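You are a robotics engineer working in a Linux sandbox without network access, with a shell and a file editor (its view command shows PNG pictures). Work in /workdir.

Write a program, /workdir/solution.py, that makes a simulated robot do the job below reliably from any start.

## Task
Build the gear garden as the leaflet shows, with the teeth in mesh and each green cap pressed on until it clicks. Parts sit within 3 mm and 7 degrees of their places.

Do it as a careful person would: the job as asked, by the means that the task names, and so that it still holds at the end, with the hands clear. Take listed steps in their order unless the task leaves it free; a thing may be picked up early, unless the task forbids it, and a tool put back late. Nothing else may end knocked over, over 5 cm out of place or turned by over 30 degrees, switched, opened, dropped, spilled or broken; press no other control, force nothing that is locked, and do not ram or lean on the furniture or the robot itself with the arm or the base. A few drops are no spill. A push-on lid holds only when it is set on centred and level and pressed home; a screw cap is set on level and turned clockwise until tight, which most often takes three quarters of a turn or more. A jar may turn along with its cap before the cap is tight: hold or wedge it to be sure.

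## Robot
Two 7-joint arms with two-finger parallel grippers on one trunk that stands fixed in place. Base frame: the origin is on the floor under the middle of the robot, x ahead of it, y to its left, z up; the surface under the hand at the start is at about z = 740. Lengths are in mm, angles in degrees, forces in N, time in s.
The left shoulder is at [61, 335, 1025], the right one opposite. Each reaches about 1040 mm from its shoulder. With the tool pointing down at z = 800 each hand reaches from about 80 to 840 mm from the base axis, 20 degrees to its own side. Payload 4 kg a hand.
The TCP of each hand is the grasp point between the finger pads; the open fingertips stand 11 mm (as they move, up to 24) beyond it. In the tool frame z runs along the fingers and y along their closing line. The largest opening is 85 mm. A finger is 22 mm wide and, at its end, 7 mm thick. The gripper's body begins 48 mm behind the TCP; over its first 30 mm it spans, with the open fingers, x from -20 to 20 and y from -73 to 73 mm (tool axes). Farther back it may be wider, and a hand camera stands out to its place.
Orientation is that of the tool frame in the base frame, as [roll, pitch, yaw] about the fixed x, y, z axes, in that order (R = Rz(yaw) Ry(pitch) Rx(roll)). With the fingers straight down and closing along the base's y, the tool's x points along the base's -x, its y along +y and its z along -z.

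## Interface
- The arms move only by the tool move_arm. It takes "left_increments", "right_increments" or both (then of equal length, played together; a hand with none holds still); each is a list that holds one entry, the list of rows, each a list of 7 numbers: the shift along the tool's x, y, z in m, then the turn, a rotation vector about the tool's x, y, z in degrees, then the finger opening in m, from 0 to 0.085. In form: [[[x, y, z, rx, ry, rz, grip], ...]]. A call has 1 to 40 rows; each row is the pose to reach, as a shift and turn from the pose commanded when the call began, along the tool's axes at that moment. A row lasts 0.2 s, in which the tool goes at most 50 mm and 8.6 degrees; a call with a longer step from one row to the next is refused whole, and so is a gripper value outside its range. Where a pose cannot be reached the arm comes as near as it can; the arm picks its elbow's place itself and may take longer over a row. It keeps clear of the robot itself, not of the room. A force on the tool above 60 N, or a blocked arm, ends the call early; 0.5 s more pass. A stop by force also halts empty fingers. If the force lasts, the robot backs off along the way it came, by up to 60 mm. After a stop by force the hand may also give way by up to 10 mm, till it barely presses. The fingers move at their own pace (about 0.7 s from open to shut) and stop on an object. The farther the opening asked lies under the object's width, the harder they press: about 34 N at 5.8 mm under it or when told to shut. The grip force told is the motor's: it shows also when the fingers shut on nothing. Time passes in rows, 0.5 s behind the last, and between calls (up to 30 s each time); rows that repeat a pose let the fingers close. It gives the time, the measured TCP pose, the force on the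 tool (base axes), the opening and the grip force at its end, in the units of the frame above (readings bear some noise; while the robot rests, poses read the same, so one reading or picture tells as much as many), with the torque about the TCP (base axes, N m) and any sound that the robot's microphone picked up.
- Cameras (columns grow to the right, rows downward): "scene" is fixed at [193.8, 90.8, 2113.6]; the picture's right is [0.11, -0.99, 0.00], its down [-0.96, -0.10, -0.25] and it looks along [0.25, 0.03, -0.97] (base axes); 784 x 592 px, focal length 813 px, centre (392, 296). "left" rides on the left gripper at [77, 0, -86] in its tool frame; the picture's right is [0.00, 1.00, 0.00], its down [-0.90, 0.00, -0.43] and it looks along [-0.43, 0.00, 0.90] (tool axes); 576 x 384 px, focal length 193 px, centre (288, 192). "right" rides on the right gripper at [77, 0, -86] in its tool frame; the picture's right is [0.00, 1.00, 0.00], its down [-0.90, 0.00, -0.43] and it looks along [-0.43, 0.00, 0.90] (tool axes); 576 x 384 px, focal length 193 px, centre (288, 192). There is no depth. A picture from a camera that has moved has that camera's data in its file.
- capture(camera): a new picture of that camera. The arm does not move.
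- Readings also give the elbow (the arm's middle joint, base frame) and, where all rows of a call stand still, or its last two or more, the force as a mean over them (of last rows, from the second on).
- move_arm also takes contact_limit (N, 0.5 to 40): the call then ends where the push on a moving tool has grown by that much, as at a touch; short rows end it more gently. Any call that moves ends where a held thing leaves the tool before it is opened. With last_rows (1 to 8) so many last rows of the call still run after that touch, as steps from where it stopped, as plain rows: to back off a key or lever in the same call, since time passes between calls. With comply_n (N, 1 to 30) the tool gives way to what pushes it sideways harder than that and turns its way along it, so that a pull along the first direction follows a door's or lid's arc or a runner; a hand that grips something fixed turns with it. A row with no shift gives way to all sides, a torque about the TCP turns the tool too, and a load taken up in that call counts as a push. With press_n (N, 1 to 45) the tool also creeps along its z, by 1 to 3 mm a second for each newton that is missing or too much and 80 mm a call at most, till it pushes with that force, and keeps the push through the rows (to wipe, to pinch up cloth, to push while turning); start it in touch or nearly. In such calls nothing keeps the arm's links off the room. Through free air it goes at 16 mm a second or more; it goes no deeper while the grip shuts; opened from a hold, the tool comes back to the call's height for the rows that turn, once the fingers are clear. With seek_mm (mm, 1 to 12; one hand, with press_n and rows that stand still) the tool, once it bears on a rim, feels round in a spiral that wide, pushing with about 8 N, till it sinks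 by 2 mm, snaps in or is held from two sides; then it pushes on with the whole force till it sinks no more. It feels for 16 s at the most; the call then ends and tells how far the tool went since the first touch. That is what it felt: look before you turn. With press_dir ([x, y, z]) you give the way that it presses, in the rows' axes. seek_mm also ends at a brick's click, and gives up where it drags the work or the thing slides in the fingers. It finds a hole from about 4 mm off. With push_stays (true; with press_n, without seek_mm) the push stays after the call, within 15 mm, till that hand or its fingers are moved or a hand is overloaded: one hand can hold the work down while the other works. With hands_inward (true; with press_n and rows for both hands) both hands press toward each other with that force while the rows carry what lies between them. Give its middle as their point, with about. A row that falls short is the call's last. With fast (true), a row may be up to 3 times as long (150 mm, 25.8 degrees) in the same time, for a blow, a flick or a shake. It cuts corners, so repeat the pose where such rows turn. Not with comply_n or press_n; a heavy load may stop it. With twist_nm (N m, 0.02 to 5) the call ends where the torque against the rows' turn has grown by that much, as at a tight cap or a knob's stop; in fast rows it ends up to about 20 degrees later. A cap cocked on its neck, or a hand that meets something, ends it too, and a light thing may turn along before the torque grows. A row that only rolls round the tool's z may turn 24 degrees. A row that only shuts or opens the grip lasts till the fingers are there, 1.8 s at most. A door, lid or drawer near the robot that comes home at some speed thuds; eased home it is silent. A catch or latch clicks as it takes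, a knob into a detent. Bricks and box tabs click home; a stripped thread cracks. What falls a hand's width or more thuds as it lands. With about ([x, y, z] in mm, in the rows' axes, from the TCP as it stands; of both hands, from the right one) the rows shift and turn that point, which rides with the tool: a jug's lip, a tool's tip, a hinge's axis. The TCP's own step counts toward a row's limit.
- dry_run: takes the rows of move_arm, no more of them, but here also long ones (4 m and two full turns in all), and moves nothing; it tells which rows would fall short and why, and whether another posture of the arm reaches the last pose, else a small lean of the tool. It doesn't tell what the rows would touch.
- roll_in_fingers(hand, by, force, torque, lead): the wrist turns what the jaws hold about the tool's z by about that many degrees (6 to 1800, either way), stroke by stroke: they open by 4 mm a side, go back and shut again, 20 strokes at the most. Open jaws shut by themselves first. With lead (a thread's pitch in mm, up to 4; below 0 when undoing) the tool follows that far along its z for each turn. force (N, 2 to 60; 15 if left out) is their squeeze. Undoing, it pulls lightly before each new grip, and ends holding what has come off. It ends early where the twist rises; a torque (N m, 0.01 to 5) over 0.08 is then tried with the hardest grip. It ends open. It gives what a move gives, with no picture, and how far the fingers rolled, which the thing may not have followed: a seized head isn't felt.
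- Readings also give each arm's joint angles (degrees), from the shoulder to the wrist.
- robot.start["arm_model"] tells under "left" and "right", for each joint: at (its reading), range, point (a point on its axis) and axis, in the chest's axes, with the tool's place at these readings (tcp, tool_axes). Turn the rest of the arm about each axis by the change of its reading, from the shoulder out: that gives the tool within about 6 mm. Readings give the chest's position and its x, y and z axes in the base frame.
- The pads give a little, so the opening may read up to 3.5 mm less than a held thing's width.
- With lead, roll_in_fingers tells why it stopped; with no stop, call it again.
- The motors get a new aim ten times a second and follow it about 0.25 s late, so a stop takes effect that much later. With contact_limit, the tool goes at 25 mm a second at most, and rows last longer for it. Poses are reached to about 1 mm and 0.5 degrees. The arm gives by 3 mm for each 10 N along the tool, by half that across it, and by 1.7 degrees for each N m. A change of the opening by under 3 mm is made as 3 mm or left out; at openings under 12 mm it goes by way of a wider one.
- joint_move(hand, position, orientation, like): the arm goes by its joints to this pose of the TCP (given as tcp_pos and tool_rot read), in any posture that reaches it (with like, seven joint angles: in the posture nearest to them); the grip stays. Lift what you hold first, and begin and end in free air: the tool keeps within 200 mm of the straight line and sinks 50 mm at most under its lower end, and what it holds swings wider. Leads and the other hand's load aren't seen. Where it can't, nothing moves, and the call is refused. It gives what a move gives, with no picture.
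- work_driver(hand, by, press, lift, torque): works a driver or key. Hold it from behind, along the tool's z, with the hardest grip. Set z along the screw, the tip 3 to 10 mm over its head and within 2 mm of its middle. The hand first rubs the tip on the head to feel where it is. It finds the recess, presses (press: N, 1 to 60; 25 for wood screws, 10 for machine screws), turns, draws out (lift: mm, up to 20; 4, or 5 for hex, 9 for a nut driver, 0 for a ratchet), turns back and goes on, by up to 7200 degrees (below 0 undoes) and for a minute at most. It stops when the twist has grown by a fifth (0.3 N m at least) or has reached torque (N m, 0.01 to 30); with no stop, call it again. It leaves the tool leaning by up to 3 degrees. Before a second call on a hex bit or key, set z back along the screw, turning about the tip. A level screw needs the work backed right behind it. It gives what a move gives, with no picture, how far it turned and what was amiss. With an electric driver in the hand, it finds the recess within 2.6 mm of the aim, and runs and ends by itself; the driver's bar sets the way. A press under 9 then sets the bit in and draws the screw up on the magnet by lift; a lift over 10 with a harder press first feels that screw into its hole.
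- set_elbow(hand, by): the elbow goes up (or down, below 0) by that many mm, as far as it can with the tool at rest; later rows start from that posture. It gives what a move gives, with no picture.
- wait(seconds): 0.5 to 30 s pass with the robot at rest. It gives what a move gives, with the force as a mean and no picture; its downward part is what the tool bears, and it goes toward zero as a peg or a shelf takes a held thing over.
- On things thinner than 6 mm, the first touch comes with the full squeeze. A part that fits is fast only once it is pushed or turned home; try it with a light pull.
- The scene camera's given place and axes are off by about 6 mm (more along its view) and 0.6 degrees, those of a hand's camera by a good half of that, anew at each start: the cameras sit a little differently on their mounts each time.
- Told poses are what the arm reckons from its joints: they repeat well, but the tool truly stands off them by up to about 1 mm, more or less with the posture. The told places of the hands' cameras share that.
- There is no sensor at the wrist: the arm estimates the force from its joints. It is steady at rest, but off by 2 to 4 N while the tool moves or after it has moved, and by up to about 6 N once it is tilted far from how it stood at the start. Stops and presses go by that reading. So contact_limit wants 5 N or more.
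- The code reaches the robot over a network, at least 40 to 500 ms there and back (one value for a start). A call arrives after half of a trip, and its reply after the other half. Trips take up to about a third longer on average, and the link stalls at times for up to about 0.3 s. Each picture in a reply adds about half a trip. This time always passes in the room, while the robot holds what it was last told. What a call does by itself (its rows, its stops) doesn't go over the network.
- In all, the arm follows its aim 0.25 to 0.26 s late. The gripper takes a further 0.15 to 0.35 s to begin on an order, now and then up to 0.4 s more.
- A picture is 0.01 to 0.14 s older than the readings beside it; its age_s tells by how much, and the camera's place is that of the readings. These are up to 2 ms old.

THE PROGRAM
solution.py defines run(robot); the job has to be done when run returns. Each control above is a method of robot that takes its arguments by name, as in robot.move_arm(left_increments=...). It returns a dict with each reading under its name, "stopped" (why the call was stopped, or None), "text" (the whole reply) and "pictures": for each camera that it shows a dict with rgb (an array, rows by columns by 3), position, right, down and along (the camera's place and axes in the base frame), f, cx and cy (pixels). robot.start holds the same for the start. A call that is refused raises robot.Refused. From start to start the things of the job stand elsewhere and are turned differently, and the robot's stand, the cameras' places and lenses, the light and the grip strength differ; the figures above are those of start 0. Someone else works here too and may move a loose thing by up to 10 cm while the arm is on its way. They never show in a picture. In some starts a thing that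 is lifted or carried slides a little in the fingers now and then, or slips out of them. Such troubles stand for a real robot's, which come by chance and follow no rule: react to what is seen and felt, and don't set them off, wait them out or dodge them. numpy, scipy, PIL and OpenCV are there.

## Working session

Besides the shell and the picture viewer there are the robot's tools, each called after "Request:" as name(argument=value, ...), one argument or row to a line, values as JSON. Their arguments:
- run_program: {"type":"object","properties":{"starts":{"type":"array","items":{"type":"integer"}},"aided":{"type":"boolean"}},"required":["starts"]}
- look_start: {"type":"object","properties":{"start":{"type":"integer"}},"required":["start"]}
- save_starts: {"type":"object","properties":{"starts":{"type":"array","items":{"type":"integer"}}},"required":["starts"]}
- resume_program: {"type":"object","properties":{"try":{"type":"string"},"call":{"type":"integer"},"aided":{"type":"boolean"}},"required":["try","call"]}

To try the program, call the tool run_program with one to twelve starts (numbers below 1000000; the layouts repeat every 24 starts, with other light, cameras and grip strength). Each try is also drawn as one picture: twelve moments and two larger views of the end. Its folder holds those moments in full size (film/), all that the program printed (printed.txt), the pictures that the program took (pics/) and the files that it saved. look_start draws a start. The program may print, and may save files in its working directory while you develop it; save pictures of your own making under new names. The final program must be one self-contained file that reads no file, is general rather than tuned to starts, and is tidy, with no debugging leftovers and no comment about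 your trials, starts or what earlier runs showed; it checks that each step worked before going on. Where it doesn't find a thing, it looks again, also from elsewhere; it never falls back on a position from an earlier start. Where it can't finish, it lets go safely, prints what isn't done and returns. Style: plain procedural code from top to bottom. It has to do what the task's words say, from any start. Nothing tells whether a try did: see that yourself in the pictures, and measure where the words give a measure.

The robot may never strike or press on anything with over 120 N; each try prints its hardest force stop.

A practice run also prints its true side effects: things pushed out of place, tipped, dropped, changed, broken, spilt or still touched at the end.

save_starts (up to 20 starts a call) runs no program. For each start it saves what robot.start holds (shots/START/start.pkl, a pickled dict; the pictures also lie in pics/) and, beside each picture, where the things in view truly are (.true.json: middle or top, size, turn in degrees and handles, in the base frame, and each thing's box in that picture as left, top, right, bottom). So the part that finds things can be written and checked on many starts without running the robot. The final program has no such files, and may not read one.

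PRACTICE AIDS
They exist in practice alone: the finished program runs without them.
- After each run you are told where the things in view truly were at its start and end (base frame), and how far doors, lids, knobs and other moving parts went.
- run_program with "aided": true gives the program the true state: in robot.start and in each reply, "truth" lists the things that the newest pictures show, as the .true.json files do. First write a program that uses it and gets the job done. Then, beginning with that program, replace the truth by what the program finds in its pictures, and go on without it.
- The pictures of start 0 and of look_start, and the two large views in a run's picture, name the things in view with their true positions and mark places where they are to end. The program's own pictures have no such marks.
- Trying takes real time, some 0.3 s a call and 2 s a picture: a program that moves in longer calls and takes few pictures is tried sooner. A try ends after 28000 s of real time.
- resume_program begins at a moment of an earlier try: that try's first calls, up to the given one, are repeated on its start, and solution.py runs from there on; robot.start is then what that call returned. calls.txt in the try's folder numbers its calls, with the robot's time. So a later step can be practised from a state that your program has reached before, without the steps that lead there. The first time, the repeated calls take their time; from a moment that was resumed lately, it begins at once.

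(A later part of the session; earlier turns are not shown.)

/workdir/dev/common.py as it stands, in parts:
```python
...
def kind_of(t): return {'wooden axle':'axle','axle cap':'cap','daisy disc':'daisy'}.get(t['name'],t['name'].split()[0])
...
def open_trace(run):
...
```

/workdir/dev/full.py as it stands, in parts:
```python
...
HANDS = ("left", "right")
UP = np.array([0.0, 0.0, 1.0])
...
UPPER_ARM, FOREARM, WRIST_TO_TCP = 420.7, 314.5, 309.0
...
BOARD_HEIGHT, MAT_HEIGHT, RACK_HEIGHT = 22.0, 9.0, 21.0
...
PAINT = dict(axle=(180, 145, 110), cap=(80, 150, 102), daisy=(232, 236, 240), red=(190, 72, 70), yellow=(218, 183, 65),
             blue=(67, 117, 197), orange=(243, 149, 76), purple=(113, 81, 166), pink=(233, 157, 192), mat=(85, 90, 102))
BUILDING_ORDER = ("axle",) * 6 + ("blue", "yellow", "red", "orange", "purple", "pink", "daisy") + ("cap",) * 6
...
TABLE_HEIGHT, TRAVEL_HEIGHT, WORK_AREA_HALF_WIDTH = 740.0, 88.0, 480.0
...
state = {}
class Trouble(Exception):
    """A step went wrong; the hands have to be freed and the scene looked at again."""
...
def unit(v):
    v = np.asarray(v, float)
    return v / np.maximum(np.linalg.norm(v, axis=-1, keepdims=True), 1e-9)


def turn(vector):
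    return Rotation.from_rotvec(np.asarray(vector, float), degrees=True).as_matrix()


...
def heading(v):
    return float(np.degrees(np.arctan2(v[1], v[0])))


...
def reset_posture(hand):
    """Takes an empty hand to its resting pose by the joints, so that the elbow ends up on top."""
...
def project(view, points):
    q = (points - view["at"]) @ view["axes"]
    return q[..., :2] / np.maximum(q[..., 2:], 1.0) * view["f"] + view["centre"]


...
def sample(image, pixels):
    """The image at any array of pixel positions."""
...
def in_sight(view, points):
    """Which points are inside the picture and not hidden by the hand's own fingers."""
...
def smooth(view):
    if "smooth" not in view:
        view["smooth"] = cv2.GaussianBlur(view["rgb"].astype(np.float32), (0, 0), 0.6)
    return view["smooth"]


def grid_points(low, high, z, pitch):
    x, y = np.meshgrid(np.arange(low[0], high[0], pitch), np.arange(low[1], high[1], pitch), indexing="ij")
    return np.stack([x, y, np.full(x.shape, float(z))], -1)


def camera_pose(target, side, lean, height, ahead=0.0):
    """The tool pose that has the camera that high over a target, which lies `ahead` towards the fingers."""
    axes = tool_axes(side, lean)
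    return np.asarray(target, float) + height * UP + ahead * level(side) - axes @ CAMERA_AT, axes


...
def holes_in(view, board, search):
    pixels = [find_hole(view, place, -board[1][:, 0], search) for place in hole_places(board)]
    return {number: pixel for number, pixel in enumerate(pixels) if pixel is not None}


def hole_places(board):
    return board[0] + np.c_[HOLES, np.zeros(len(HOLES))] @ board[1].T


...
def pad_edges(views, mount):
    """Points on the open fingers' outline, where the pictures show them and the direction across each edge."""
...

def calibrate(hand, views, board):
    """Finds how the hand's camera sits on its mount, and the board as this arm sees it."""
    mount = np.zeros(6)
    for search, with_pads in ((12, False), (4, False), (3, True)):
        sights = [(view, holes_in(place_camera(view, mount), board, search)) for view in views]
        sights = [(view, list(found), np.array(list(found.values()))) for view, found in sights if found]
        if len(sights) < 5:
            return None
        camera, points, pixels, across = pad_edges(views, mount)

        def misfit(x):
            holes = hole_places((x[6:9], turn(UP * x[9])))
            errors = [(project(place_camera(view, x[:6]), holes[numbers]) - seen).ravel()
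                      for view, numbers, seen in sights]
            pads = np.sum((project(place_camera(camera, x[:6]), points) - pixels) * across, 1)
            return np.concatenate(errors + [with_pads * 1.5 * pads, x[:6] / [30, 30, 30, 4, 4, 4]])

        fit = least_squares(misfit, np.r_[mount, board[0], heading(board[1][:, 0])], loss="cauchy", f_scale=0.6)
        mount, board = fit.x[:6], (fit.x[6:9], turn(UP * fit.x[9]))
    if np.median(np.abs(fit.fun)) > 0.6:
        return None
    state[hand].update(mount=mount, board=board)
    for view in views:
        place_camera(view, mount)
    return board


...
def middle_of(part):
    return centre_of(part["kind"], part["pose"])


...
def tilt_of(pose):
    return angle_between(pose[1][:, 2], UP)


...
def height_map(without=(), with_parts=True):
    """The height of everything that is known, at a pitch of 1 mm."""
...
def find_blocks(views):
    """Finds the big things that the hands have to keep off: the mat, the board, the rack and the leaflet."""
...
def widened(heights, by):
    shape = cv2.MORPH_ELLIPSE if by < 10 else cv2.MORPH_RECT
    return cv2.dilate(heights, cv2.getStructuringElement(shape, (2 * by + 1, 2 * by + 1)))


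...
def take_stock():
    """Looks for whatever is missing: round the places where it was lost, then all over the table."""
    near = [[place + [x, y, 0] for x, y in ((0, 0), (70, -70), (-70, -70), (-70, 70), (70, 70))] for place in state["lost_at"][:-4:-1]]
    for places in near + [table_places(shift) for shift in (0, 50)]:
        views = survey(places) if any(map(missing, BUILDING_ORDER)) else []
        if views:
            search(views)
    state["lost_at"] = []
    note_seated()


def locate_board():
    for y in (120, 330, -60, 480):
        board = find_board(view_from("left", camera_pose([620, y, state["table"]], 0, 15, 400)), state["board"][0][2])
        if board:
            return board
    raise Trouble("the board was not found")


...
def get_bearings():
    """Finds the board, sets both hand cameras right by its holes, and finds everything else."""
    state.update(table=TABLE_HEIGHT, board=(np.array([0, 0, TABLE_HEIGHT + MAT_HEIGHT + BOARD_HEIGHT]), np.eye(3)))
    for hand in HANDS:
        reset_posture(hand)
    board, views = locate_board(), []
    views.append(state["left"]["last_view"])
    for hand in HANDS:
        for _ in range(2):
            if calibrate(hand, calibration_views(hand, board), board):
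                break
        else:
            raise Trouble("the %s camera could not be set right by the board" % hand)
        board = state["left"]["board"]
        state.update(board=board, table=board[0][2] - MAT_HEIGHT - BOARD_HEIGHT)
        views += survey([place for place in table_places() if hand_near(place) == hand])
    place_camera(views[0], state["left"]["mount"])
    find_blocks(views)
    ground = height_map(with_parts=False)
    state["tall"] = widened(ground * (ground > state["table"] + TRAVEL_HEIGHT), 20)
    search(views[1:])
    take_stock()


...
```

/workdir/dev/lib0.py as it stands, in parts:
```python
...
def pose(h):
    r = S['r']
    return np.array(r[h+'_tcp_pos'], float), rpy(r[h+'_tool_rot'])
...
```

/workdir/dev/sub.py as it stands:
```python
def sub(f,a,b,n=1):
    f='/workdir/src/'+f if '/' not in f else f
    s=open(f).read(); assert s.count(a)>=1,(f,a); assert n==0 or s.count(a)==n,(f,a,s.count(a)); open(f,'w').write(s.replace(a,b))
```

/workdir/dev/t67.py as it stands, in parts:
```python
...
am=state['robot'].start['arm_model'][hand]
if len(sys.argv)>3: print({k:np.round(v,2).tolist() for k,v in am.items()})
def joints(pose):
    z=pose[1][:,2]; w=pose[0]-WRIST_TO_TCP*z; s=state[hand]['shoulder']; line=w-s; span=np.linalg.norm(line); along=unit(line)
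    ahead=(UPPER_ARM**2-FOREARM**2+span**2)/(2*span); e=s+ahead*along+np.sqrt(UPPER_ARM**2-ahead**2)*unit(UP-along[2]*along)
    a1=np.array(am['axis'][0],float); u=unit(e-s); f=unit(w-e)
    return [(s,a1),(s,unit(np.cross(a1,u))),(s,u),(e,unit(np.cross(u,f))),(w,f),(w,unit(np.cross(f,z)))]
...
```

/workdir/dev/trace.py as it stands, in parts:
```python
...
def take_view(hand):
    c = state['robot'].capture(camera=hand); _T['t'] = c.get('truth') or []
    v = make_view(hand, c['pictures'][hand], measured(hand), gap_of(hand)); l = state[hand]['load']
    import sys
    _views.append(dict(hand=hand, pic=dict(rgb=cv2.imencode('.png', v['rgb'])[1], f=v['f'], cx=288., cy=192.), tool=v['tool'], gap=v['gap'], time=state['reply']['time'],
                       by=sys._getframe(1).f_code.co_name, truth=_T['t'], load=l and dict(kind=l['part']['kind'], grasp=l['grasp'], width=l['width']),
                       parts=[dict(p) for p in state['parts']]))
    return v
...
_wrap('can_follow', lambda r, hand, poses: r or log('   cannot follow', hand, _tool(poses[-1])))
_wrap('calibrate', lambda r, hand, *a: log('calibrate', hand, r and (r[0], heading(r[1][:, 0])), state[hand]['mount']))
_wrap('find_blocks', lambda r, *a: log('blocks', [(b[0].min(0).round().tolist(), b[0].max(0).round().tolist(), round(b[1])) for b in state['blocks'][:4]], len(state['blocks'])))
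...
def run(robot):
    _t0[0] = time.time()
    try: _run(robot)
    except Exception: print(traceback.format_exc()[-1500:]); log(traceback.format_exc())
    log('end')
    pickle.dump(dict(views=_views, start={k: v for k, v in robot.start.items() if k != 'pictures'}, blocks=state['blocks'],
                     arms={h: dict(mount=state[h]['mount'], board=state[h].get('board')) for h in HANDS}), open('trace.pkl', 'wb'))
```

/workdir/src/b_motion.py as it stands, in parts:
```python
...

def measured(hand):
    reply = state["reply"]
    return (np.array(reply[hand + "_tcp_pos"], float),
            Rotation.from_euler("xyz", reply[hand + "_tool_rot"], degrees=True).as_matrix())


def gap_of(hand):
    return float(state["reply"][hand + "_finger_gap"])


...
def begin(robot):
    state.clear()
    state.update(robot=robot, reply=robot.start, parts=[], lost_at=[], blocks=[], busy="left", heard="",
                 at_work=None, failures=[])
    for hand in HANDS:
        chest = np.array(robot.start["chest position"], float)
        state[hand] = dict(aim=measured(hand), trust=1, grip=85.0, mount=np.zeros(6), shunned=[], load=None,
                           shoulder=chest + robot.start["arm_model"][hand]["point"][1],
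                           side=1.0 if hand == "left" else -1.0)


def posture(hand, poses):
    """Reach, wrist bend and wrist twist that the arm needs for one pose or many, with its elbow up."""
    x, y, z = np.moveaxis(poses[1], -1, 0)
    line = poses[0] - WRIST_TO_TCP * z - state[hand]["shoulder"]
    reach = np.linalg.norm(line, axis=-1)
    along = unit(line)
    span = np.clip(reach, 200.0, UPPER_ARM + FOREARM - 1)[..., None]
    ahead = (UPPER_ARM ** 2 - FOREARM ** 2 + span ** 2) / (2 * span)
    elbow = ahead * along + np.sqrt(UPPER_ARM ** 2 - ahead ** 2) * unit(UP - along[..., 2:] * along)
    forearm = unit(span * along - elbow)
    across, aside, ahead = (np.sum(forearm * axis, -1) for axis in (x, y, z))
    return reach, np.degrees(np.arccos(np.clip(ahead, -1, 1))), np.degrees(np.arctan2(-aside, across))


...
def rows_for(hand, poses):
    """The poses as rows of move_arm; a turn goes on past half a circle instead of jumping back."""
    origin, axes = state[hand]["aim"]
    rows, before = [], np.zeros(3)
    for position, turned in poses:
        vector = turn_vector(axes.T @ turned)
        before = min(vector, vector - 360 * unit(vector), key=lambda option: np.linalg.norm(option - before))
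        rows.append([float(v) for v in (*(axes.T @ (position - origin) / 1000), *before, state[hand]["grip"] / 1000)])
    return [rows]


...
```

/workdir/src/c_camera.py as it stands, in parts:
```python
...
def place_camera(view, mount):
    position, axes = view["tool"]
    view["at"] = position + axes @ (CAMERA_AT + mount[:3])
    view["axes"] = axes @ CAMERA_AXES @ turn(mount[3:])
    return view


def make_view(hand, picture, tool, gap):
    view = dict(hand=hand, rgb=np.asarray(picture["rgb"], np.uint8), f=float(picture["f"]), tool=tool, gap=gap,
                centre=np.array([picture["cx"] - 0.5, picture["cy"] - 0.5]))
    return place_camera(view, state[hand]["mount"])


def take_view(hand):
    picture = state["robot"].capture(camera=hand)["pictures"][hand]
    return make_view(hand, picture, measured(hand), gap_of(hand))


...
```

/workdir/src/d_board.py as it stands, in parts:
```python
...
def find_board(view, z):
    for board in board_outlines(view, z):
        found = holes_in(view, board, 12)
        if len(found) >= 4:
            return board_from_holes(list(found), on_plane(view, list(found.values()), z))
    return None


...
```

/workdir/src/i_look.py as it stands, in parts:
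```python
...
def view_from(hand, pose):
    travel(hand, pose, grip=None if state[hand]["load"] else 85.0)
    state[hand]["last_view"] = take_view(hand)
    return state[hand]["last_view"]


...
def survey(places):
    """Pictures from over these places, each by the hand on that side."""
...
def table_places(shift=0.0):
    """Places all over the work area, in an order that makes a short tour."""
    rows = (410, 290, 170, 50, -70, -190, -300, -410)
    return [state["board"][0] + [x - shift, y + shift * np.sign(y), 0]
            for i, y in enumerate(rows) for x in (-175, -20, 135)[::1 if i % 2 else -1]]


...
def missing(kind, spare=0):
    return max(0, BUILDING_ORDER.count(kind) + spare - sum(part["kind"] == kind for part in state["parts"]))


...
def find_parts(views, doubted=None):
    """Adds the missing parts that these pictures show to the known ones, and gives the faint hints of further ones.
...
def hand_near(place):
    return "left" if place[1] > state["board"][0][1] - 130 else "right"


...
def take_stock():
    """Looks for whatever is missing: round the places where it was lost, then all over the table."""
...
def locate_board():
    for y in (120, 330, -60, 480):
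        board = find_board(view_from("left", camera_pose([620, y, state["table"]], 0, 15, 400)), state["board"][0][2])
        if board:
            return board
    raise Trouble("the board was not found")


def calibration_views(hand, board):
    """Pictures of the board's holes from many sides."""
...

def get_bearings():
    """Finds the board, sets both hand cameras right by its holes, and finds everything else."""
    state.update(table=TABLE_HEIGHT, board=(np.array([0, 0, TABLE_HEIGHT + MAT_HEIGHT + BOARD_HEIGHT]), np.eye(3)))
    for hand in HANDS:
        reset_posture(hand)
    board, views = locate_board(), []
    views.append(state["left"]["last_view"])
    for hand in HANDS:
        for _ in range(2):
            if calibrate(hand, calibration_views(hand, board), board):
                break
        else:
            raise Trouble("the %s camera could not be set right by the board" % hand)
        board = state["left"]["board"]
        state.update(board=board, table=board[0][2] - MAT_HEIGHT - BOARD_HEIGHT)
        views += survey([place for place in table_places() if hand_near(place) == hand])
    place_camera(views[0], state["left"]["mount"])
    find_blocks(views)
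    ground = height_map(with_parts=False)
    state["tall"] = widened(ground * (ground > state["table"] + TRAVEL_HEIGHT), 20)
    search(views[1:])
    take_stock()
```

```bash
cd /workdir/dev && sed -i 's/print({k:np.round(v,2).tolist() for k,v in am.items()})/print(am)/' t67.py && timeout 500 python t67.py 031_start80 right 1
```

```text
{'at': [-25.47, 31.85, -53.77, 84.98, 26.13, 76.34, 149.2], 'range': [[-175.0, 175.0], [-126.0, 126.0], [-175.0, 175.0], [2.0, 145.0], [-175.0, 175.0], [-117.0, 117.0], [-175.0, 175.0]], 'point': [[60.0, -330.0, -128.4], [57.7, -334.9, 0.0], [155.2, -388.3, 178.7], [253.1, -430.8, 360.1], [425.6, -323.3, 313.6], [514.3, -271.2, 288.6], [514.4, -271.4, 121.1]], 'axis': [[0.0, 0.0, 1.0], [0.43, 0.9028, 0.0], [-0.4764, 0.2269, -0.8495], [-0.3645, 0.8282, 0.4256], [-0.8388, -0.4905, 0.2363], [-0.5054, 0.8629, -0.0026], [-0.0011, 0.0024, 1.0]], 'slides': [False, False, False, False, False, False, False], 'tcp': [514.6, -271.7, -20.9], 'tool_axes': [[-1.0, 0.0078, -0.0012], [0.0078, 1.0, -0.0023], [0.0011, -0.0024, -1.0]]}
39 [ -2.08   4.56   0.8    0.03  -0.13  -0.62 596.31 165.93 769.68   0.11   0.     0.     0.     0.    -0.     0.  ] 0.423 1.251
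39 [ -1.45   3.5   -0.5   -0.03   0.22  -0.71 595.37 166.67 771.3    0.07  -0.54   0.08   0.76  -0.06  -0.09   0.05] 0.209 0.569
39 [ -1.4    3.5   -0.56  -0.05   0.22  -0.7  595.85 166.21 771.4    0.02  -0.61   0.09   0.78  -0.09  -0.1    0.08] 0.201 0.541
```

```bash
cd /workdir/dev && rm -f m.png && python - <<'E'
import cv2,numpy as np
ims=[cv2.imread('/workdir/runs/031_start80/film/'+f) for f in ('02_103s.png','03_275s.png','09_1923s.png','11_2870s.png')]
cv2.imwrite('m.png',np.vstack([np.hstack(ims[:2]),np.hstack(ims[2:])]))
E
for r in 030_start72 030_start77 030_start81 031_start73 031_start79 031_start82; do for h in right left; do (timeout 500 python t67.py $r $h | tail -1 | sed "s/^/$r $h /" ) & done; wait; done
```

```text
030_start72 left 15 [  2.07  -1.99  -2.05  -0.33   0.57  -0.32 594.79 165.47 771.42   0.08  -0.04  -0.05  -0.04  -0.04  -0.     0.06] 0.100 0.269
030_start72 right 20 [ -2.81   3.61   2.7    0.01  -0.23  -0.64 595.38 165.78 771.08   0.07  -0.01   0.02  -0.1   -0.04   0.05  -0.09] 0.110 0.308
030_start77 right 15 [  2.21   0.93  -0.15  -0.12   0.13  -0.17 595.33 165.6  771.56   0.05   0.04   0.11  -0.17  -0.15   0.15   0.08] 0.119 0.326
030_start77 left 24 [ -0.56  -3.11  -0.67  -0.16  -0.01   0.1  594.72 164.76 771.68   0.02   0.1    0.07   0.1    0.02  -0.01  -0.02] 0.116 0.290
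030_start81 left 18 [ -1.78   0.12  -3.91  -0.25  -0.21  -0.28 595.79 265.75 770.06   0.12  -0.21   0.01  -0.21  -0.     0.02  -0.03] 0.147 0.434
030_start81 right 19 [ -1.64   4.34   1.1    0.02   0.1    0.46 594.8  265.   773.22  -0.09  -0.06  -0.18   0.04   0.15   0.05   0.02] 0.165 0.453
031_start73 right 19 [  0.9    0.77  -3.92   0.05   0.33  -0.25 594.94 165.7  772.6    0.07  -0.03  -0.11   0.08   0.09   0.01  -0.05] 0.119 0.464
031_start73 left 21 [ -3.63  -4.58   4.63  -0.07  -0.18   0.37 595.03 165.77 772.36   0.1    0.01   0.35   0.02   0.24  -0.01  -0.1 ] 0.136 0.378
031_start79 right 13 [  3.25   1.64  -4.38   0.09  -0.01  -0.07 595.85 166.23 772.33   0.11   0.05  -0.21   0.01   0.01  -0.05  -0.13] 0.091 0.272
031_start79 left 28 [ -1.58  -0.28   6.77  -0.19   0.15   0.12 595.08 166.   771.64   0.09   0.     0.03  -0.01   0.04   0.01   0.02] 0.103 0.315
031_start82 left 20 [ -0.4   -2.15  -2.6   -0.34   0.18   0.08 595.57 115.51 771.49   0.08   0.02   0.09   0.05  -0.02  -0.03  -0.03] 0.111 0.284
031_start82 right 21 [  5.4    2.58  -6.4    0.09   0.14  -0.11 595.02 115.89 771.2    0.09   0.08  -0.07  -0.04   0.02   0.02  -0.  ] 0.119 0.368
```

View /workdir/dev/m.png

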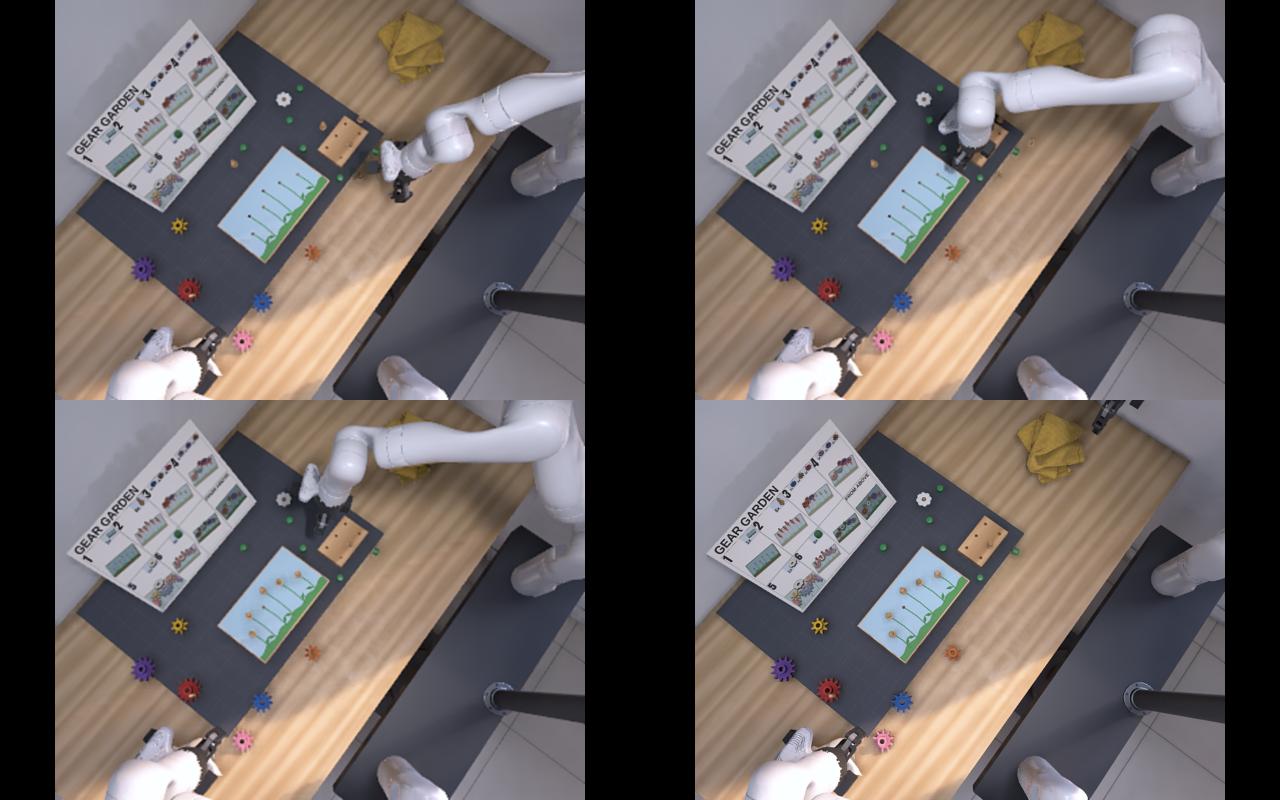

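```bash
cd /workdir && cp -r src src_031 && cd dev && sed -n '60,100p' common.py && python - <<'E'
from sub import sub
sub('b_motion.py','''def measured(hand):
    reply = state["reply"]
    return (np.array(reply[hand + "_tcp_pos"], float),
            Rotation.from_euler("xyz", reply[hand + "_tool_rot"], degrees=True).as_matrix())
''','''def arm_lines(hand, poses):
    """The lines from the shoulder to the wrist and to the elbow, for one pose or many, with the elbow up."""
    wrist = poses[0] - WRIST_TO_TCP * poses[1][..., 2] - state[hand]["shoulder"]
    along = unit(wrist)
    span = np.clip(np.linalg.norm(wrist, axis=-1, keepdims=True), 200.0, UPPER_ARM + FOREARM - 1)
    ahead = (UPPER_ARM ** 2 - FOREARM ** 2 + span ** 2) / (2 * span)
    return wrist, ahead * along + np.sqrt(UPPER_ARM ** 2 - ahead ** 2) * unit(UP - along[..., 2:] * along)


def with_offsets(hand, pose, offsets):
    """Where the tool gets from a pose if the arm's first six joints turn on by these small angles."""
    wrist, elbow = arm_lines(hand, pose)
    hinge, forearm = np.cross(UP, wrist), wrist - elbow
    turns = unit([UP, hinge, elbow, hinge, forearm, np.cross(forearm, pose[1][:, 2])]) * offsets[:, None]
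    levers = pose[0] - state[hand]["shoulder"] - np.array([0 * UP] * 3 + [elbow, wrist, wrist])
    return pose[0] + np.radians(np.cross(turns, levers).sum(0)), turn(turns.sum(0)) @ pose[1]


def told(hand):
    """The tool's pose as the arm reckons it from its joints."""
    reply = state["reply"]
    return (np.array(reply[hand + "_tcp_pos"], float),
            Rotation.from_euler("xyz", reply[hand + "_tool_rot"], degrees=True).as_matrix())


def measured(hand):
    return with_offsets(hand, told(hand), state[hand]["offsets"])
''')
sub('b_motion.py','''        state[hand] = dict(aim=measured(hand), trust=1, grip=85.0, mount=np.zeros(6), shunned=[], load=None,
                           shoulder=chest + robot.start["arm_model"][hand]["point"][1],
                           side=1.0 if hand == "left" else -1.0)''','''        state[hand] = dict(aim=told(hand), trust=1, grip=85.0, shunned=[], load=None, side=1.0 if hand == "left" else -1.0,
                           mount=np.zeros(6), offsets=np.zeros(6), gains=np.ones(3),
                           shoulder=chest + robot.start["arm_model"][hand]["point"][1])''')
sub('b_motion.py','''    """Reach, wrist bend and wrist twist that the arm needs for one pose or many, with its elbow up."""
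    x, y, z = np.moveaxis(poses[1], -1, 0)
    line = poses[0] - WRIST_TO_TCP * z - state[hand]["shoulder"]
    reach = np.linalg.norm(line, axis=-1)
    along = unit(line)
    span = np.clip(reach, 200.0, UPPER_ARM + FOREARM - 1)[..., None]
    ahead = (UPPER_ARM ** 2 - FOREARM ** 2 + span ** 2) / (2 * span)
    elbow = ahead * along + np.sqrt(UPPER_ARM ** 2 - ahead ** 2) * unit(UP - along[..., 2:] * along)
    forearm = unit(span * along - elbow)
    across, aside, ahead = (np.sum(forearm * axis, -1) for axis in (x, y, z))
    return reach, np.degrees(np.arccos(np.clip(ahead, -1, 1))), np.degrees(np.arctan2(-aside, across))
''','''    """Reach, wrist bend and wrist twist that the arm needs for one pose or many."""
    wrist, elbow = arm_lines(hand, poses)
    across, aside, ahead = (np.sum(unit(wrist - elbow) * axis, -1) for axis in np.moveaxis(poses[1], -1, 0))
    return np.linalg.norm(wrist, axis=-1), np.degrees(np.arccos(np.clip(ahead, -1, 1))), np.degrees(np.arctan2(-aside, across))
''')
sub('b_motion.py','''    origin, axes = state[hand]["aim"]
    rows, before = [], np.zeros(3)
''','''    (origin, axes), *poses = (with_offsets(hand, pose, -state[hand]["offsets"]) for pose in [state[hand]["aim"], *poses])
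    rows, before = [], np.zeros(3)
''')
sub('c_camera.py','''def make_view(hand, picture, tool, gap):
    view = dict(hand=hand, rgb=np.asarray(picture["rgb"], np.uint8), f=float(picture["f"]), tool=tool, gap=gap,
                centre=np.array([picture["cx"] - 0.5, picture["cy"] - 0.5]))
    return place_camera(view, state[hand]["mount"])


def take_view(hand):
    picture = state["robot"].capture(camera=hand)["pictures"][hand]
    return make_view(hand, picture, measured(hand), gap_of(hand))
''','''def set_right(view, mount, offsets):
    """A copy of a view, placed as it would be with this camera mount and these joint offsets."""
    return place_camera(dict(view, tool=with_offsets(view["hand"], view["told"], offsets)), mount)


def make_view(hand, picture, pose, gap):
    view = dict(hand=hand, rgb=np.asarray(picture["rgb"], np.uint8), f=float(picture["f"]), told=pose, gap=gap,
                centre=np.array([picture["cx"] - 0.5, picture["cy"] - 0.5]))
    return set_right(view, state[hand]["mount"], state[hand]["offsets"])


def take_view(hand):
    picture = state["robot"].capture(camera=hand)["pictures"][hand]
    return make_view(hand, picture, told(hand), gap_of(hand))
''')
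E
grep -n "smooth(\|\"rgb\"" ../src/*.py
```

```text
    for h in HANDS: state[h].update(d['arms'][h])
    state['board']=state['left']['board']; state['table']=state['board'][0][2]-31; state['blocks']=d['blocks']
    V=[None]
    for r in d['views']:
        v=make_view(r['hand'],dict(r['pic'],rgb=cv2.imdecode(r['pic']['rgb'],1)),r['tool'],r['gap']); v.update({k:r[k] for k in ('by','truth','load','parts','time')}); V.append(v)
    return V
../src/c_camera.py:16:    view = dict(hand=hand, rgb=np.asarray(picture["rgb"], np.uint8), f=float(picture["f"]), told=pose, gap=gap,
../src/c_camera.py:50:    inside = np.all((pixels > 3) & (pixels < np.array(view["rgb"].shape[1::-1]) - 4), -1)
../src/c_camera.py:67:def smooth(view):
../src/c_camera.py:69:        view["smooth"] = cv2.GaussianBlur(view["rgb"].astype(np.float32), (0, 0), 0.6)
../src/d_board.py:6:    r, g, b = np.moveaxis(sample(smooth(view), project(view, points)) + 1, -1, 0)
../src/d_board.py:45:    blue = smooth(view)[..., 2].copy()
../src/d_board.py:72:    backdrop = np.percentile([view["rgb"].mean(-1) for view in views], 75, axis=0).astype(np.float32)
../src/f_fit.py:12:        view[kind] = smooth(view) @ weights.astype(np.float32)
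../src/f_fit.py:35:    light = sample(smooth(view), project(view, points)).max(-1, keepdims=True) + 30
../src/g_find.py:11:        tint = tint_of(cv2.GaussianBlur(smooth(view), (0, 0), 0.8))
../src/g_find.py:17:    bright = smooth(view).min(-1)
../src/g_find.py:92:        slopes /= smooth(view).max(-1, keepdims=True) + 30
../src/g_find.py:238:            inner, outer = (sample(smooth(view), project(view, points))[:, 1] for points in (middle, ring))
```

```bash
cd /workdir/dev && cat t32.py && python - <<'E'
from sub import sub
sub('a_head.py','mat=(85, 90, 102))','mat=(78, 83, 94))')
sub('c_camera.py','''def set_right(view, mount, offsets):
    """A copy of a view, placed as it would be with this camera mount and these joint offsets."""
    return place_camera(dict(view, tool=with_offsets(view["hand"], view["told"], offsets)), mount)


def make_view(hand, picture, pose, gap):
    view = dict(hand=hand, rgb=np.asarray(picture["rgb"], np.uint8), f=float(picture["f"]), told=pose, gap=gap,
                centre=np.array([picture["cx"] - 0.5, picture["cy"] - 0.5]))
    return set_right(view, state[hand]["mount"], state[hand]["offsets"])
''','''def placed(view, mount, offsets):
    """A copy of a view, placed as it would be with this camera mount and these joint offsets."""
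    return place_camera(dict(view, tool=with_offsets(view["hand"], view["told"], offsets)), mount)


def make_view(hand, picture, pose, gap):
    view = dict(hand=hand, picture=picture, rgb=np.asarray(picture["rgb"], np.uint8), f=float(picture["f"]),
                centre=np.array([picture["cx"] - 0.5, picture["cy"] - 0.5]), told=pose, gap=gap)
    return placed(view, state[hand]["mount"], state[hand]["offsets"])
''')
sub('c_camera.py','''def smooth(view):
    if "smooth" not in view:
        view["smooth"] = cv2.GaussianBlur(view["rgb"].astype(np.float32), (0, 0), 0.6)
''','''def smooth(view):
    """The picture with less grain and without its camera's colour cast; what is burnt out stays white."""
    if "smooth" not in view:
        gains = state[view["hand"]]["gains"]
        view["smooth"] = cv2.GaussianBlur(np.minimum(view["rgb"] * gains, 255 * gains.min()).astype(np.float32), (0, 0), 0.6)
''')
s=open('/workdir/src/d_board.py').read()
s=s[:s.index('def calibrate(')]+'''def colour_gains(views, board):
    """The gains that give the mat behind the board its own colour in these pictures."""
    points = board[0] + grid_points((110, -200), (191, 201), -BOARD_HEIGHT, 8.0) @ board[1].T
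    seen = np.concatenate([sample(smooth(view), project(view, points))[in_sight(view, points)] for view in views]) + 1
    return PAINT["mat"] / (np.median(seen / seen[:, 1:2], 0) * np.percentile(seen[:, 1], 75))


def calibrate(hand, views, board):
    """Finds the camera's mount and colour cast, the offsets of the arm's joints and the board as this arm sees it."""
    start = x = np.r_[np.zeros(12), board[0], heading(board[1][:, 0])]
    leeway = np.r_[[30] * 3, [3.5] * 3, [0.7] * 6, [1e3] * 4 if hand == "left" else [5, 5, 5, 1]]
    for search, with_pads in ((12, False), (4, False), (3, True), (3, True)):
        views = [placed(view, x[:6], x[6:12]) for view in views]
        sights = [(view, holes_in(view, board, search)) for view in views]
        sights = [(view, list(found), np.array(list(found.values()))) for view, found in sights if found]
        if len(sights) < 5:
            return None
        camera, points, pixels, across = pad_edges(views, x[:6])

        def misfit(y):
            holes = hole_places((y[12:15], turn(UP * y[15])))
            errors = [(project(placed(view, y[:6], y[6:12]), holes[numbers]) - seen).ravel() for view, numbers, seen in sights]
            pads = np.sum((project(place_camera(camera, y[:6]), points) - pixels) * across, 1)
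            return np.concatenate(errors + [with_pads * pads, (y - start) / leeway])

        fit = least_squares(misfit, x, loss="cauchy", f_scale=0.6)
        x, board = fit.x, (fit.x[12:15], turn(UP * fit.x[15]))
    if np.median(np.abs(fit.fun)) > 0.5:
        return None
    state[hand].update(mount=x[:6], offsets=x[6:12], gains=colour_gains(views, board), board=board)
    state[hand].update(aim=measured(hand), trust=0)
    return board

'''
open('/workdir/src/d_board.py','w').write(s)
sub('i_look.py','''    board, views = locate_board(), []
    views.append(state["left"]["last_view"])
''','''    board, views = locate_board(), []
    overview = state["left"]["last_view"]
''')
sub('i_look.py','''    place_camera(views[0], state["left"]["mount"])
    find_blocks(views)
''','''    find_blocks([make_view("left", overview["picture"], overview["told"], overview["gap"])] + views)
''')
sub('i_look.py','''    search(views[1:])''','''    search(views)''')
sub('/workdir/dev/trace.py','make_view(hand, c[\'pictures\'][hand], measured(hand)','make_view(hand, c[\'pictures\'][hand], told(hand)')
sub('/workdir/dev/trace.py',"tool=v['tool'], gap","tool=v['told'], joints=state['reply'][hand + '_joint angles'], gap")
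sub('/workdir/dev/trace.py',"state[hand]['mount']))","state[hand]['mount'], np.round(state[hand]['offsets'], 2).tolist(), np.round(state[hand]['gains'], 2).tolist()))")
sub('/workdir/dev/trace.py',"dict(mount=state[h]['mount'], ","dict(mount=state[h]['mount'], offsets=state[h]['offsets'], gains=state[h]['gains'], ")
E
cat >> common.py <<'E'
def recalibrated(run):
    "the trace with the present calibration code applied"
    V=open_trace(run); b=state['left']['board']; old={h:dict(state[h]) for h in HANDS}
    for h in HANDS: state[h].update(mount=np.zeros(6),offsets=np.zeros(6),gains=np.ones(3))
    def remake(v):
        w=make_view(v['hand'],v['picture'],v['told'],v['gap']); w.update({k:v[k] for k in ('by','truth','load','parts','time')}); return w
    for h in HANDS:
        ok=calibrate(h,[remake(v) for v in V[2:40] if v['hand']==h][:8],b); assert ok
        b=state['left']['board']
    state['board']=b; state['table']=b[0][2]-31
    return [None]+[remake(v) for v in V[1:]],old
E
cat > t68.py <<'E'
from common import *
import full
run=sys.argv[1]
def score(V):
    out=[]
    for h in HANDS:
        vs=[v for v in V[2:130] if v['hand']==h and v['gap']>80][8:]
        E=[np.linalg.norm(project(v,hole_places(state[h]['board'])[n])-p) for v in vs for n,p in holes_in(v,state[h]['board'],6).items()]
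        out.append('%s n%3d %.2f %.2f'%(h[0],len(E),np.median(E),np.percentile(E,90)))
    return ' '.join(out)
a=score(open_trace(run)); V,old=recalibrated(run)
print(run[4:],'old',a,'| new',score(V),'off',[round(float(abs(state[h]['offsets']).max()),2) for h in HANDS],'dm',[round(float(abs(state[h]['mount']-old[h]['mount'])[:3].max()),1) for h in HANDS],'z',[round(float(state[h]['board'][0][2]),1) for h in HANDS], state['right']['gains'])
E
nproc; ls ../runs | grep '^03[01]_' | xargs -P 4 -n1 timeout 300 python t68.py
```

```text
from common import *
import sys
for run in sys.argv[1:]:
    V=open_trace(run); n=max(i for i in range(1,len(V)) if not V[i]['parts'])
    T={}
    for v in V[1:n+1]:
        for t in v['truth']: T[tuple(np.round(t['centre'],-1))]=t
    state['blocks']=state['blocks'][:6]
    # survey views are those at the survey height
    views=[v for v in V[2:n+1] if v["at"][2]>925 and v["at"][2]<1000 and v["gap"]>80 and (v["time"]>V[9]["time"])]
    t0=time.time(); find_parts(views)
    out=[]
    for p in state['parts']:
        d=min([np.linalg.norm(np.array(t['centre'])-[0,0,9*(p['kind']=='red')]-middle_of(p)) for t in T.values() if kind_of(t)==p['kind']]+[99])
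        if d>2.5 or p['support']<.5: out.append('%s %.2f %s t%d d%.1f'%(p['kind'],p['support'],middle_of(p).round(),tilt_of(p['pose']),d))
    print(run,len(views),'%.0fs'%(time.time()-t0),Counter(p['kind'] for p in state['parts'] if p['kind'] in PROFILE),[k for k in TEETH if missing(k)],out,flush=True)
2
start72 old l n 22 0.36 0.48 r n 21 0.43 1.08 | new l n 22 0.46 1.03 r n 21 0.66 0.96 off [0.14, 0.16] dm [0.1, 0.1] z [769.2, 770.4] [1.06 1.05 1.01]
start81 old l n 28 0.54 0.87 r n 31 0.66 1.19 | new l n 28 0.54 0.91 r n 32 0.79 1.72 off [0.28, 0.19] dm [0.1, 0.1] z [770.2, 770.8] [0.8  0.82 0.8 ]
start86 old l n 26 0.70 1.68 r n 26 0.79 1.23 | new l n 26 0.58 1.12 r n 26 0.69 1.36 off [0.14, 0.12] dm [0.2, 0.1] z [769.7, 770.7] [0.98 0.99 0.95]
start77 old l n 39 0.40 0.68 r n 13 1.80 3.19 | new l n 39 0.33 0.48 r n 13 0.35 0.64 off [0.07, 0.17] dm [0.1, 0.2] z [770.9, 771.7] [0.87 0.87 0.84]
start90 old l n 39 0.51 1.11 r n 13 0.97 1.54 | new l n 39 0.42 0.63 r n 13 1.10 1.55 off [0.12, 0.09] dm [0.2, 0.1] z [770.5, 771.3] [1.12 1.25 1.3 ]
start73 old l n 32 0.47 0.95 r n 17 0.55 1.01 | new l n 32 0.52 1.38 r n 17 0.91 1.96 off [0.19, 0.08] dm [0.1, 0.2] z [769.1, 771.5] [0.91 0.98 0.99]
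start91 old l n 97 0.37 0.73 r n 26 0.44 1.02 | new l n 97 0.36 0.81 r n 26 0.45 0.92 off [0.12, 0.09] dm [0.2, 0.1] z [770.7, 771.1] [1.07 1.12 1.08]
start75 old l n 40 0.49 0.81 r n 31 0.82 1.07 | new l n 40 0.45 0.81 r n 31 0.66 0.90 off [0.06, 0.08] dm [0.2, 0.1] z [770.7, 771.3] [1.19 1.17 1.17]
start76 old l n 26 0.52 1.60 r n 17 0.30 0.52 | new l n 26 0.83 1.78 r n 17 0.35 0.61 off [0.18, 0.1] dm [0.1, 0.1] z [770.7, 771.5] [0.86 0.89 0.89]
start74 old l n 89 0.38 0.86 r n 38 0.78 1.35 | new l n 88 0.48 0.87 r n 38 0.66 1.05 off [0.13, 0.14] dm [0.2, 0.1] z [770.0, 771.2] [0.83 0.98 1.1 ]
start79 old l n 54 0.48 0.89 r n  8 0.98 1.41 | new l n 54 0.46 0.92 r n  8 0.71 1.09 off [0.13, 0.24] dm [0.1, 0.3] z [769.9, 770.8] [0.89 0.96 1.05]
start82 old l n 26 0.38 0.58 r n 25 0.32 0.76 | new l n 26 0.52 0.93 r n 25 0.40 0.93 off [0.17, 0.11] dm [0.1, 0.1] z [771.7, 772.2] [1.08 1.09 1.05]
start83 old l n 74 0.51 1.20 r n 29 0.30 0.63 | new l n 74 0.45 0.83 r n 29 0.35 0.55 off [0.07, 0.04] dm [0.1, 0.0] z [771.3, 771.9] [0.97 0.95 0.88]
start80 old l n 66 0.42 0.89 r n 40 5.26 9.17 | new l n 66 0.36 0.80 r n 52 1.21 2.40 off [0.07, 0.85] dm [0.2, 4.5] z [770.4, 770.0] [1.42 1.44 1.39]
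```

```bash
cd /workdir/dev && sed -i 's/ok=calibrate(h,\[remake(v) for v in V\[2:40\] if v\[.hand.\]==h\]\[:8\],b)/ok=calibrate(h,[remake(v) for v in V[2:NS+1] if v["hand"]==h],b)/; s/^def recalibrated(run):/def n_survey(V): return max(i for i in range(1,45) if not V[i]["parts"])\ndef recalibrated(run):/; s/    V=open_trace(run); b=state\[.left.\]\[.board.\]; old=/    V=open_trace(run); NS=n_survey(V); b=state["left"]["board"]; old=/' common.py && cat > t68.py <<'E'
from common import *
import full
run=sys.argv[1]
def score(V):
    out=[]
    for h in HANDS:
        vs=[v for v in V[n_survey(V)+1:130] if v['hand']==h]
        E=[np.linalg.norm(project(v,hole_places(state[h]['board'])[n])-p) for v in vs for n,p in holes_in(v,state[h]['board'],6).items()] or [0]
        out.append('%s n%3d %.2f %.2f'%(h[0],len(E),np.median(E),np.percentile(E,90)))
    return ' '.join(out)
a=score(open_trace(run)); V,old=recalibrated(run)
print(run[4:],'old',a,'| new',score(V),'off',[round(float(abs(state[h]['offsets']).max()),2) for h in HANDS],'dm',[round(float(abs(state[h]['mount']-old[h]['mount'])[:3].max()),1) for h in HANDS],'z',[round(float(state[h]['board'][0][2]),1) for h in HANDS])
E
ls ../runs | grep '^03[01]_' | xargs -P 2 -n1 timeout 300 python t68.py
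```

```text
start72 old l n  2 0.29 0.32 r n 32 0.35 0.67 | new l n  2 0.26 0.28 r n 32 0.53 0.77 off [0.03, 0.12] dm [0.2, 0.3] z [771.0, 771.0]
start77 old l n 42 0.35 0.48 r n 17 2.96 4.14 | new l n 42 0.24 0.43 r n 17 0.86 1.14 off [0.11, 0.18] dm [0.2, 0.4] z [771.9, 772.6]
start81 old l n 22 0.52 0.94 r n 39 0.68 1.33 | new l n 22 0.58 0.98 r n 40 0.85 1.74 off [0.22, 0.12] dm [0.1, 0.1] z [770.7, 770.4]
start86 old l n 15 0.42 0.80 r n 38 0.70 1.41 | new l n 15 0.32 0.45 r n 38 0.42 1.35 off [0.2, 0.13] dm [0.4, 0.2] z [772.1, 771.5]
start90 old l n 44 0.40 0.80 r n 18 0.70 1.42 | new l n 44 0.33 0.81 r n 18 0.64 1.00 off [0.13, 0.11] dm [0.3, 0.3] z [771.6, 772.7]
start91 old l n 88 0.34 0.64 r n 31 0.47 1.11 | new l n 88 0.40 0.67 r n 31 0.40 0.72 off [0.14, 0.14] dm [0.2, 0.1] z [772.4, 772.8]
start73 old l n 29 0.39 0.87 r n 24 0.45 0.89 | new l n 29 0.47 1.01 r n 24 0.33 0.45 off [0.26, 0.13] dm [0.0, 0.1] z [772.2, 773.6]
start74 old l n 67 0.43 0.90 r n 32 0.78 1.39 | new l n 67 0.32 0.68 r n 32 0.37 0.64 off [0.05, 0.12] dm [0.2, 0.2] z [771.2, 771.6]
start75 old l n 35 0.31 0.65 r n 46 0.74 1.15 | new l n 35 0.28 0.56 r n 46 0.40 0.95 off [0.16, 0.06] dm [0.0, 0.3] z [772.7, 772.4]
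start76 old l n 12 0.53 0.69 r n 24 0.28 0.61 | new l n 12 0.21 0.43 r n 24 0.36 0.57 off [0.14, 0.1] dm [0.4, 0.1] z [771.1, 771.9]
start79 old l n 66 0.42 0.71 r n  2 0.75 1.14 | new l n 66 0.24 0.45 r n  2 0.39 0.65 off [0.09, 0.2] dm [0.2, 0.2] z [772.0, 773.7]
start82 old l n 10 0.54 0.79 r n 40 0.30 0.65 | new l n 10 0.51 0.79 r n 40 0.24 0.61 off [0.07, 0.06] dm [0.1, 0.2] z [771.8, 771.6]
start80 old l n 53 0.36 0.82 r n 52 3.15 8.58 | new l n 53 0.34 0.79 r n 60 0.57 0.90 off [0.11, 0.88] dm [0.2, 4.5] z [771.9, 771.0]
start83 old l n 64 0.51 1.13 r n 45 0.30 0.54 | new l n 64 0.36 0.70 r n 45 0.32 0.54 off [0.1, 0.03] dm [0.2, 0.2] z [771.9, 771.5]
```

```bash
cd /workdir/dev && python - <<'E'
from sub import sub
sub('d_board.py','[5, 5, 5, 1]','[2, 2, 1, 0.5]')
s=open('/workdir/src/i_look.py').read()
s=s[:s.index('def get_bearings')]+'''def set_right(hand):
    """Calibrates a hand's camera and arm by the board's holes; gives pictures of that hand's side of the table."""
    for _ in range(2):
        close = calibration_views(hand, state["board"])
        views = survey([place for place in table_places() if hand_near(place) == hand])
        if calibrate(hand, close + views, state["board"]):
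            state.update(board=state["left"]["board"], table=state["left"]["board"][0][2] - MAT_HEIGHT - BOARD_HEIGHT)
            return views
    raise Trouble("the %s camera could not be set right by the board" % hand)


def get_bearings():
    """Finds the board, sets both hand cameras right, and finds everything else."""
    state["table"] = TABLE_HEIGHT
    for hand in HANDS:
        reset_posture(hand)
    state["board"] = locate_board()
    views = [state["left"]["last_view"]] + set_right("left") + set_right("right")
    views = [make_view(view["hand"], view["picture"], view["told"], view["gap"]) for view in views]
    find_blocks(views)
    ground = height_map(with_parts=False)
    state["tall"] = widened(ground * (ground > state["table"] + TRAVEL_HEIGHT), 20)
    search(views[1:])
    take_stock()


'''
s=s.replace('''        board = find_board(view_from("left", camera_pose([620, y, state["table"]], 0, 15, 400)), state["board"][0][2])
''','''        view = view_from("left", camera_pose([620, y, state["table"]], 0, 15, 400))
        board = find_board(view, state["table"] + MAT_HEIGHT + BOARD_HEIGHT)
''')
open('/workdir/src/i_look.py','w').write(s)
E
cat > t69.py <<'E'
from common import *
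run=sys.argv[1]
V,old=recalibrated(run); n=n_survey(V)
T={}
for v in V[1:]:
    for t in v['truth']:
        if v['time']<=V[n]['time']: T[tuple(np.round(t['centre'],-1))]=t
views=[]
for h in HANDS: views+=[v for v in V[2:n+1] if v['hand']==h][8:]
find_blocks([V[1]]+views)
t0=time.time(); find_parts(views)
out=[]
for p in state['parts']:
    d=min([np.linalg.norm(np.array(t['centre'])-[0,0,9*(p['kind']=='red')]-middle_of(p)) for t in T.values() if kind_of(t)==p['kind']]+[99])
    if 3.5<d<15 or p['support']<.45: out.append('%s %.2f %s t%d d%.1f'%(p['kind'],p['support'],middle_of(p).round(),tilt_of(p['pose']),d))
log=open(glob.glob('/workdir/runs/%s*/log.txt'%run)[0]).read().split('find_parts')
oldsup=[float(l.split('found ')[1][:4]) for l in log[0].split('\n') if 'found ' in l]
print(run,len(views),'%.0fs'%(time.time()-t0),'missing',{k:missing(k) for k in BUILDING_ORDER if missing(k)},'sup %.3f'%np.mean([p['support'] for p in state['parts']]),'| old',log[1].split('\n')[0].split('missing')[1],'%.3f'%np.mean(oldsup),out,'rack',len([b for b in state['blocks'] if abs(b[1]-state['table']-30)<.1]),[round(float(state[h]['board'][0][2]),1) for h in HANDS],flush=True)
E
ls ../runs | grep '^03[01]_' | xargs -P 2 -n1 timeout 550 python t69.py > t69.out 2>&1 &
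sleep 570; cat t69.out
```

```text
030_start77 20 28s missing {} sup 0.664 | old  {} 0.626 [] rack 1 [771.9, 772.0]
030_start72 20 29s missing {} sup 0.664 | old  {} 0.654 [] rack 1 [771.0, 771.0]
030_start86 20 27s missing {} sup 0.630 | old  {} 0.599 ['axle 0.44 [ 444. -202.  765.] t0 d0.4', 'axle 0.42 [426. -43. 765.] t0 d0.4', 'axle 0.38 [ 445. -167.  765.] t0 d0.4'] rack 1 [772.1, 772.0]
030_start81 20 36s missing {} sup 0.675 | old  {} 0.676 ['axle 0.45 [447.  42. 765.] t0 d1.8'] rack 1 [770.7, 770.6]
030_start90 19 29s missing {} sup 0.652 | old  {} 0.634 ['pink 0.44 [630. 380. 763.] t0 d1.8'] rack 1 [771.6, 771.7]
030_start91 18 28s missing {} sup 0.680 | old  {} 0.669 ['axle 0.38 [409. 269. 758.] t62 d99.0'] rack 1 [772.4, 772.5]
031_start73 20 31s missing {} sup 0.638 | old  {} 0.638 ['axle 0.44 [ 458. -136.  767.] t0 d2.2', 'axle 0.41 [ 666. -260.  750.] t100 d1.8'] rack 1 [772.2, 772.4]
031_start74 20 38s missing {'axle': 1, 'orange': 1} sup 0.652 | old  {'axle': 3, 'orange': 1, 'daisy': 1} 0.649 ['axle 0.38 [445. -80. 764.] t0 d0.6'] rack 1 [771.2, 771.2]
031_start75 20 29s missing {} sup 0.642 | old  {} 0.633 [] rack 1 [772.7, 772.7]
031_start76 19 27s missing {} sup 0.651 | old  {} 0.648 ['axle 0.39 [ 580. -243.  749.] t100 d1.8'] rack 1 [771.1, 771.3]
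031_start79 20 27s missing {} sup 0.676 | old  {} 0.643 [] rack 1 [772.0, 772.2]
031_start80 20 31s missing {'axle': 2} sup 0.630 | old  {'axle': 5, 'daisy': 1, 'cap': 3} 0.586 ['pink 0.43 [432. 506. 754.] t0 d1.8', 'axle 0.39 [ 436. -175.  766.] t0 d2.0'] rack 1 [771.9, 771.8]
031_start82 18 23s missing {} sup 0.714 | old  {} 0.710 [] rack 1 [771.8, 771.8]
031_start83 20 25s missing {'pink': 1} sup 0.671 | old  {'pink': 1} 0.669 ['axle 0.43 [404. -18. 750.] t100 d2.0'] rack 1 [771.9, 771.9]
```

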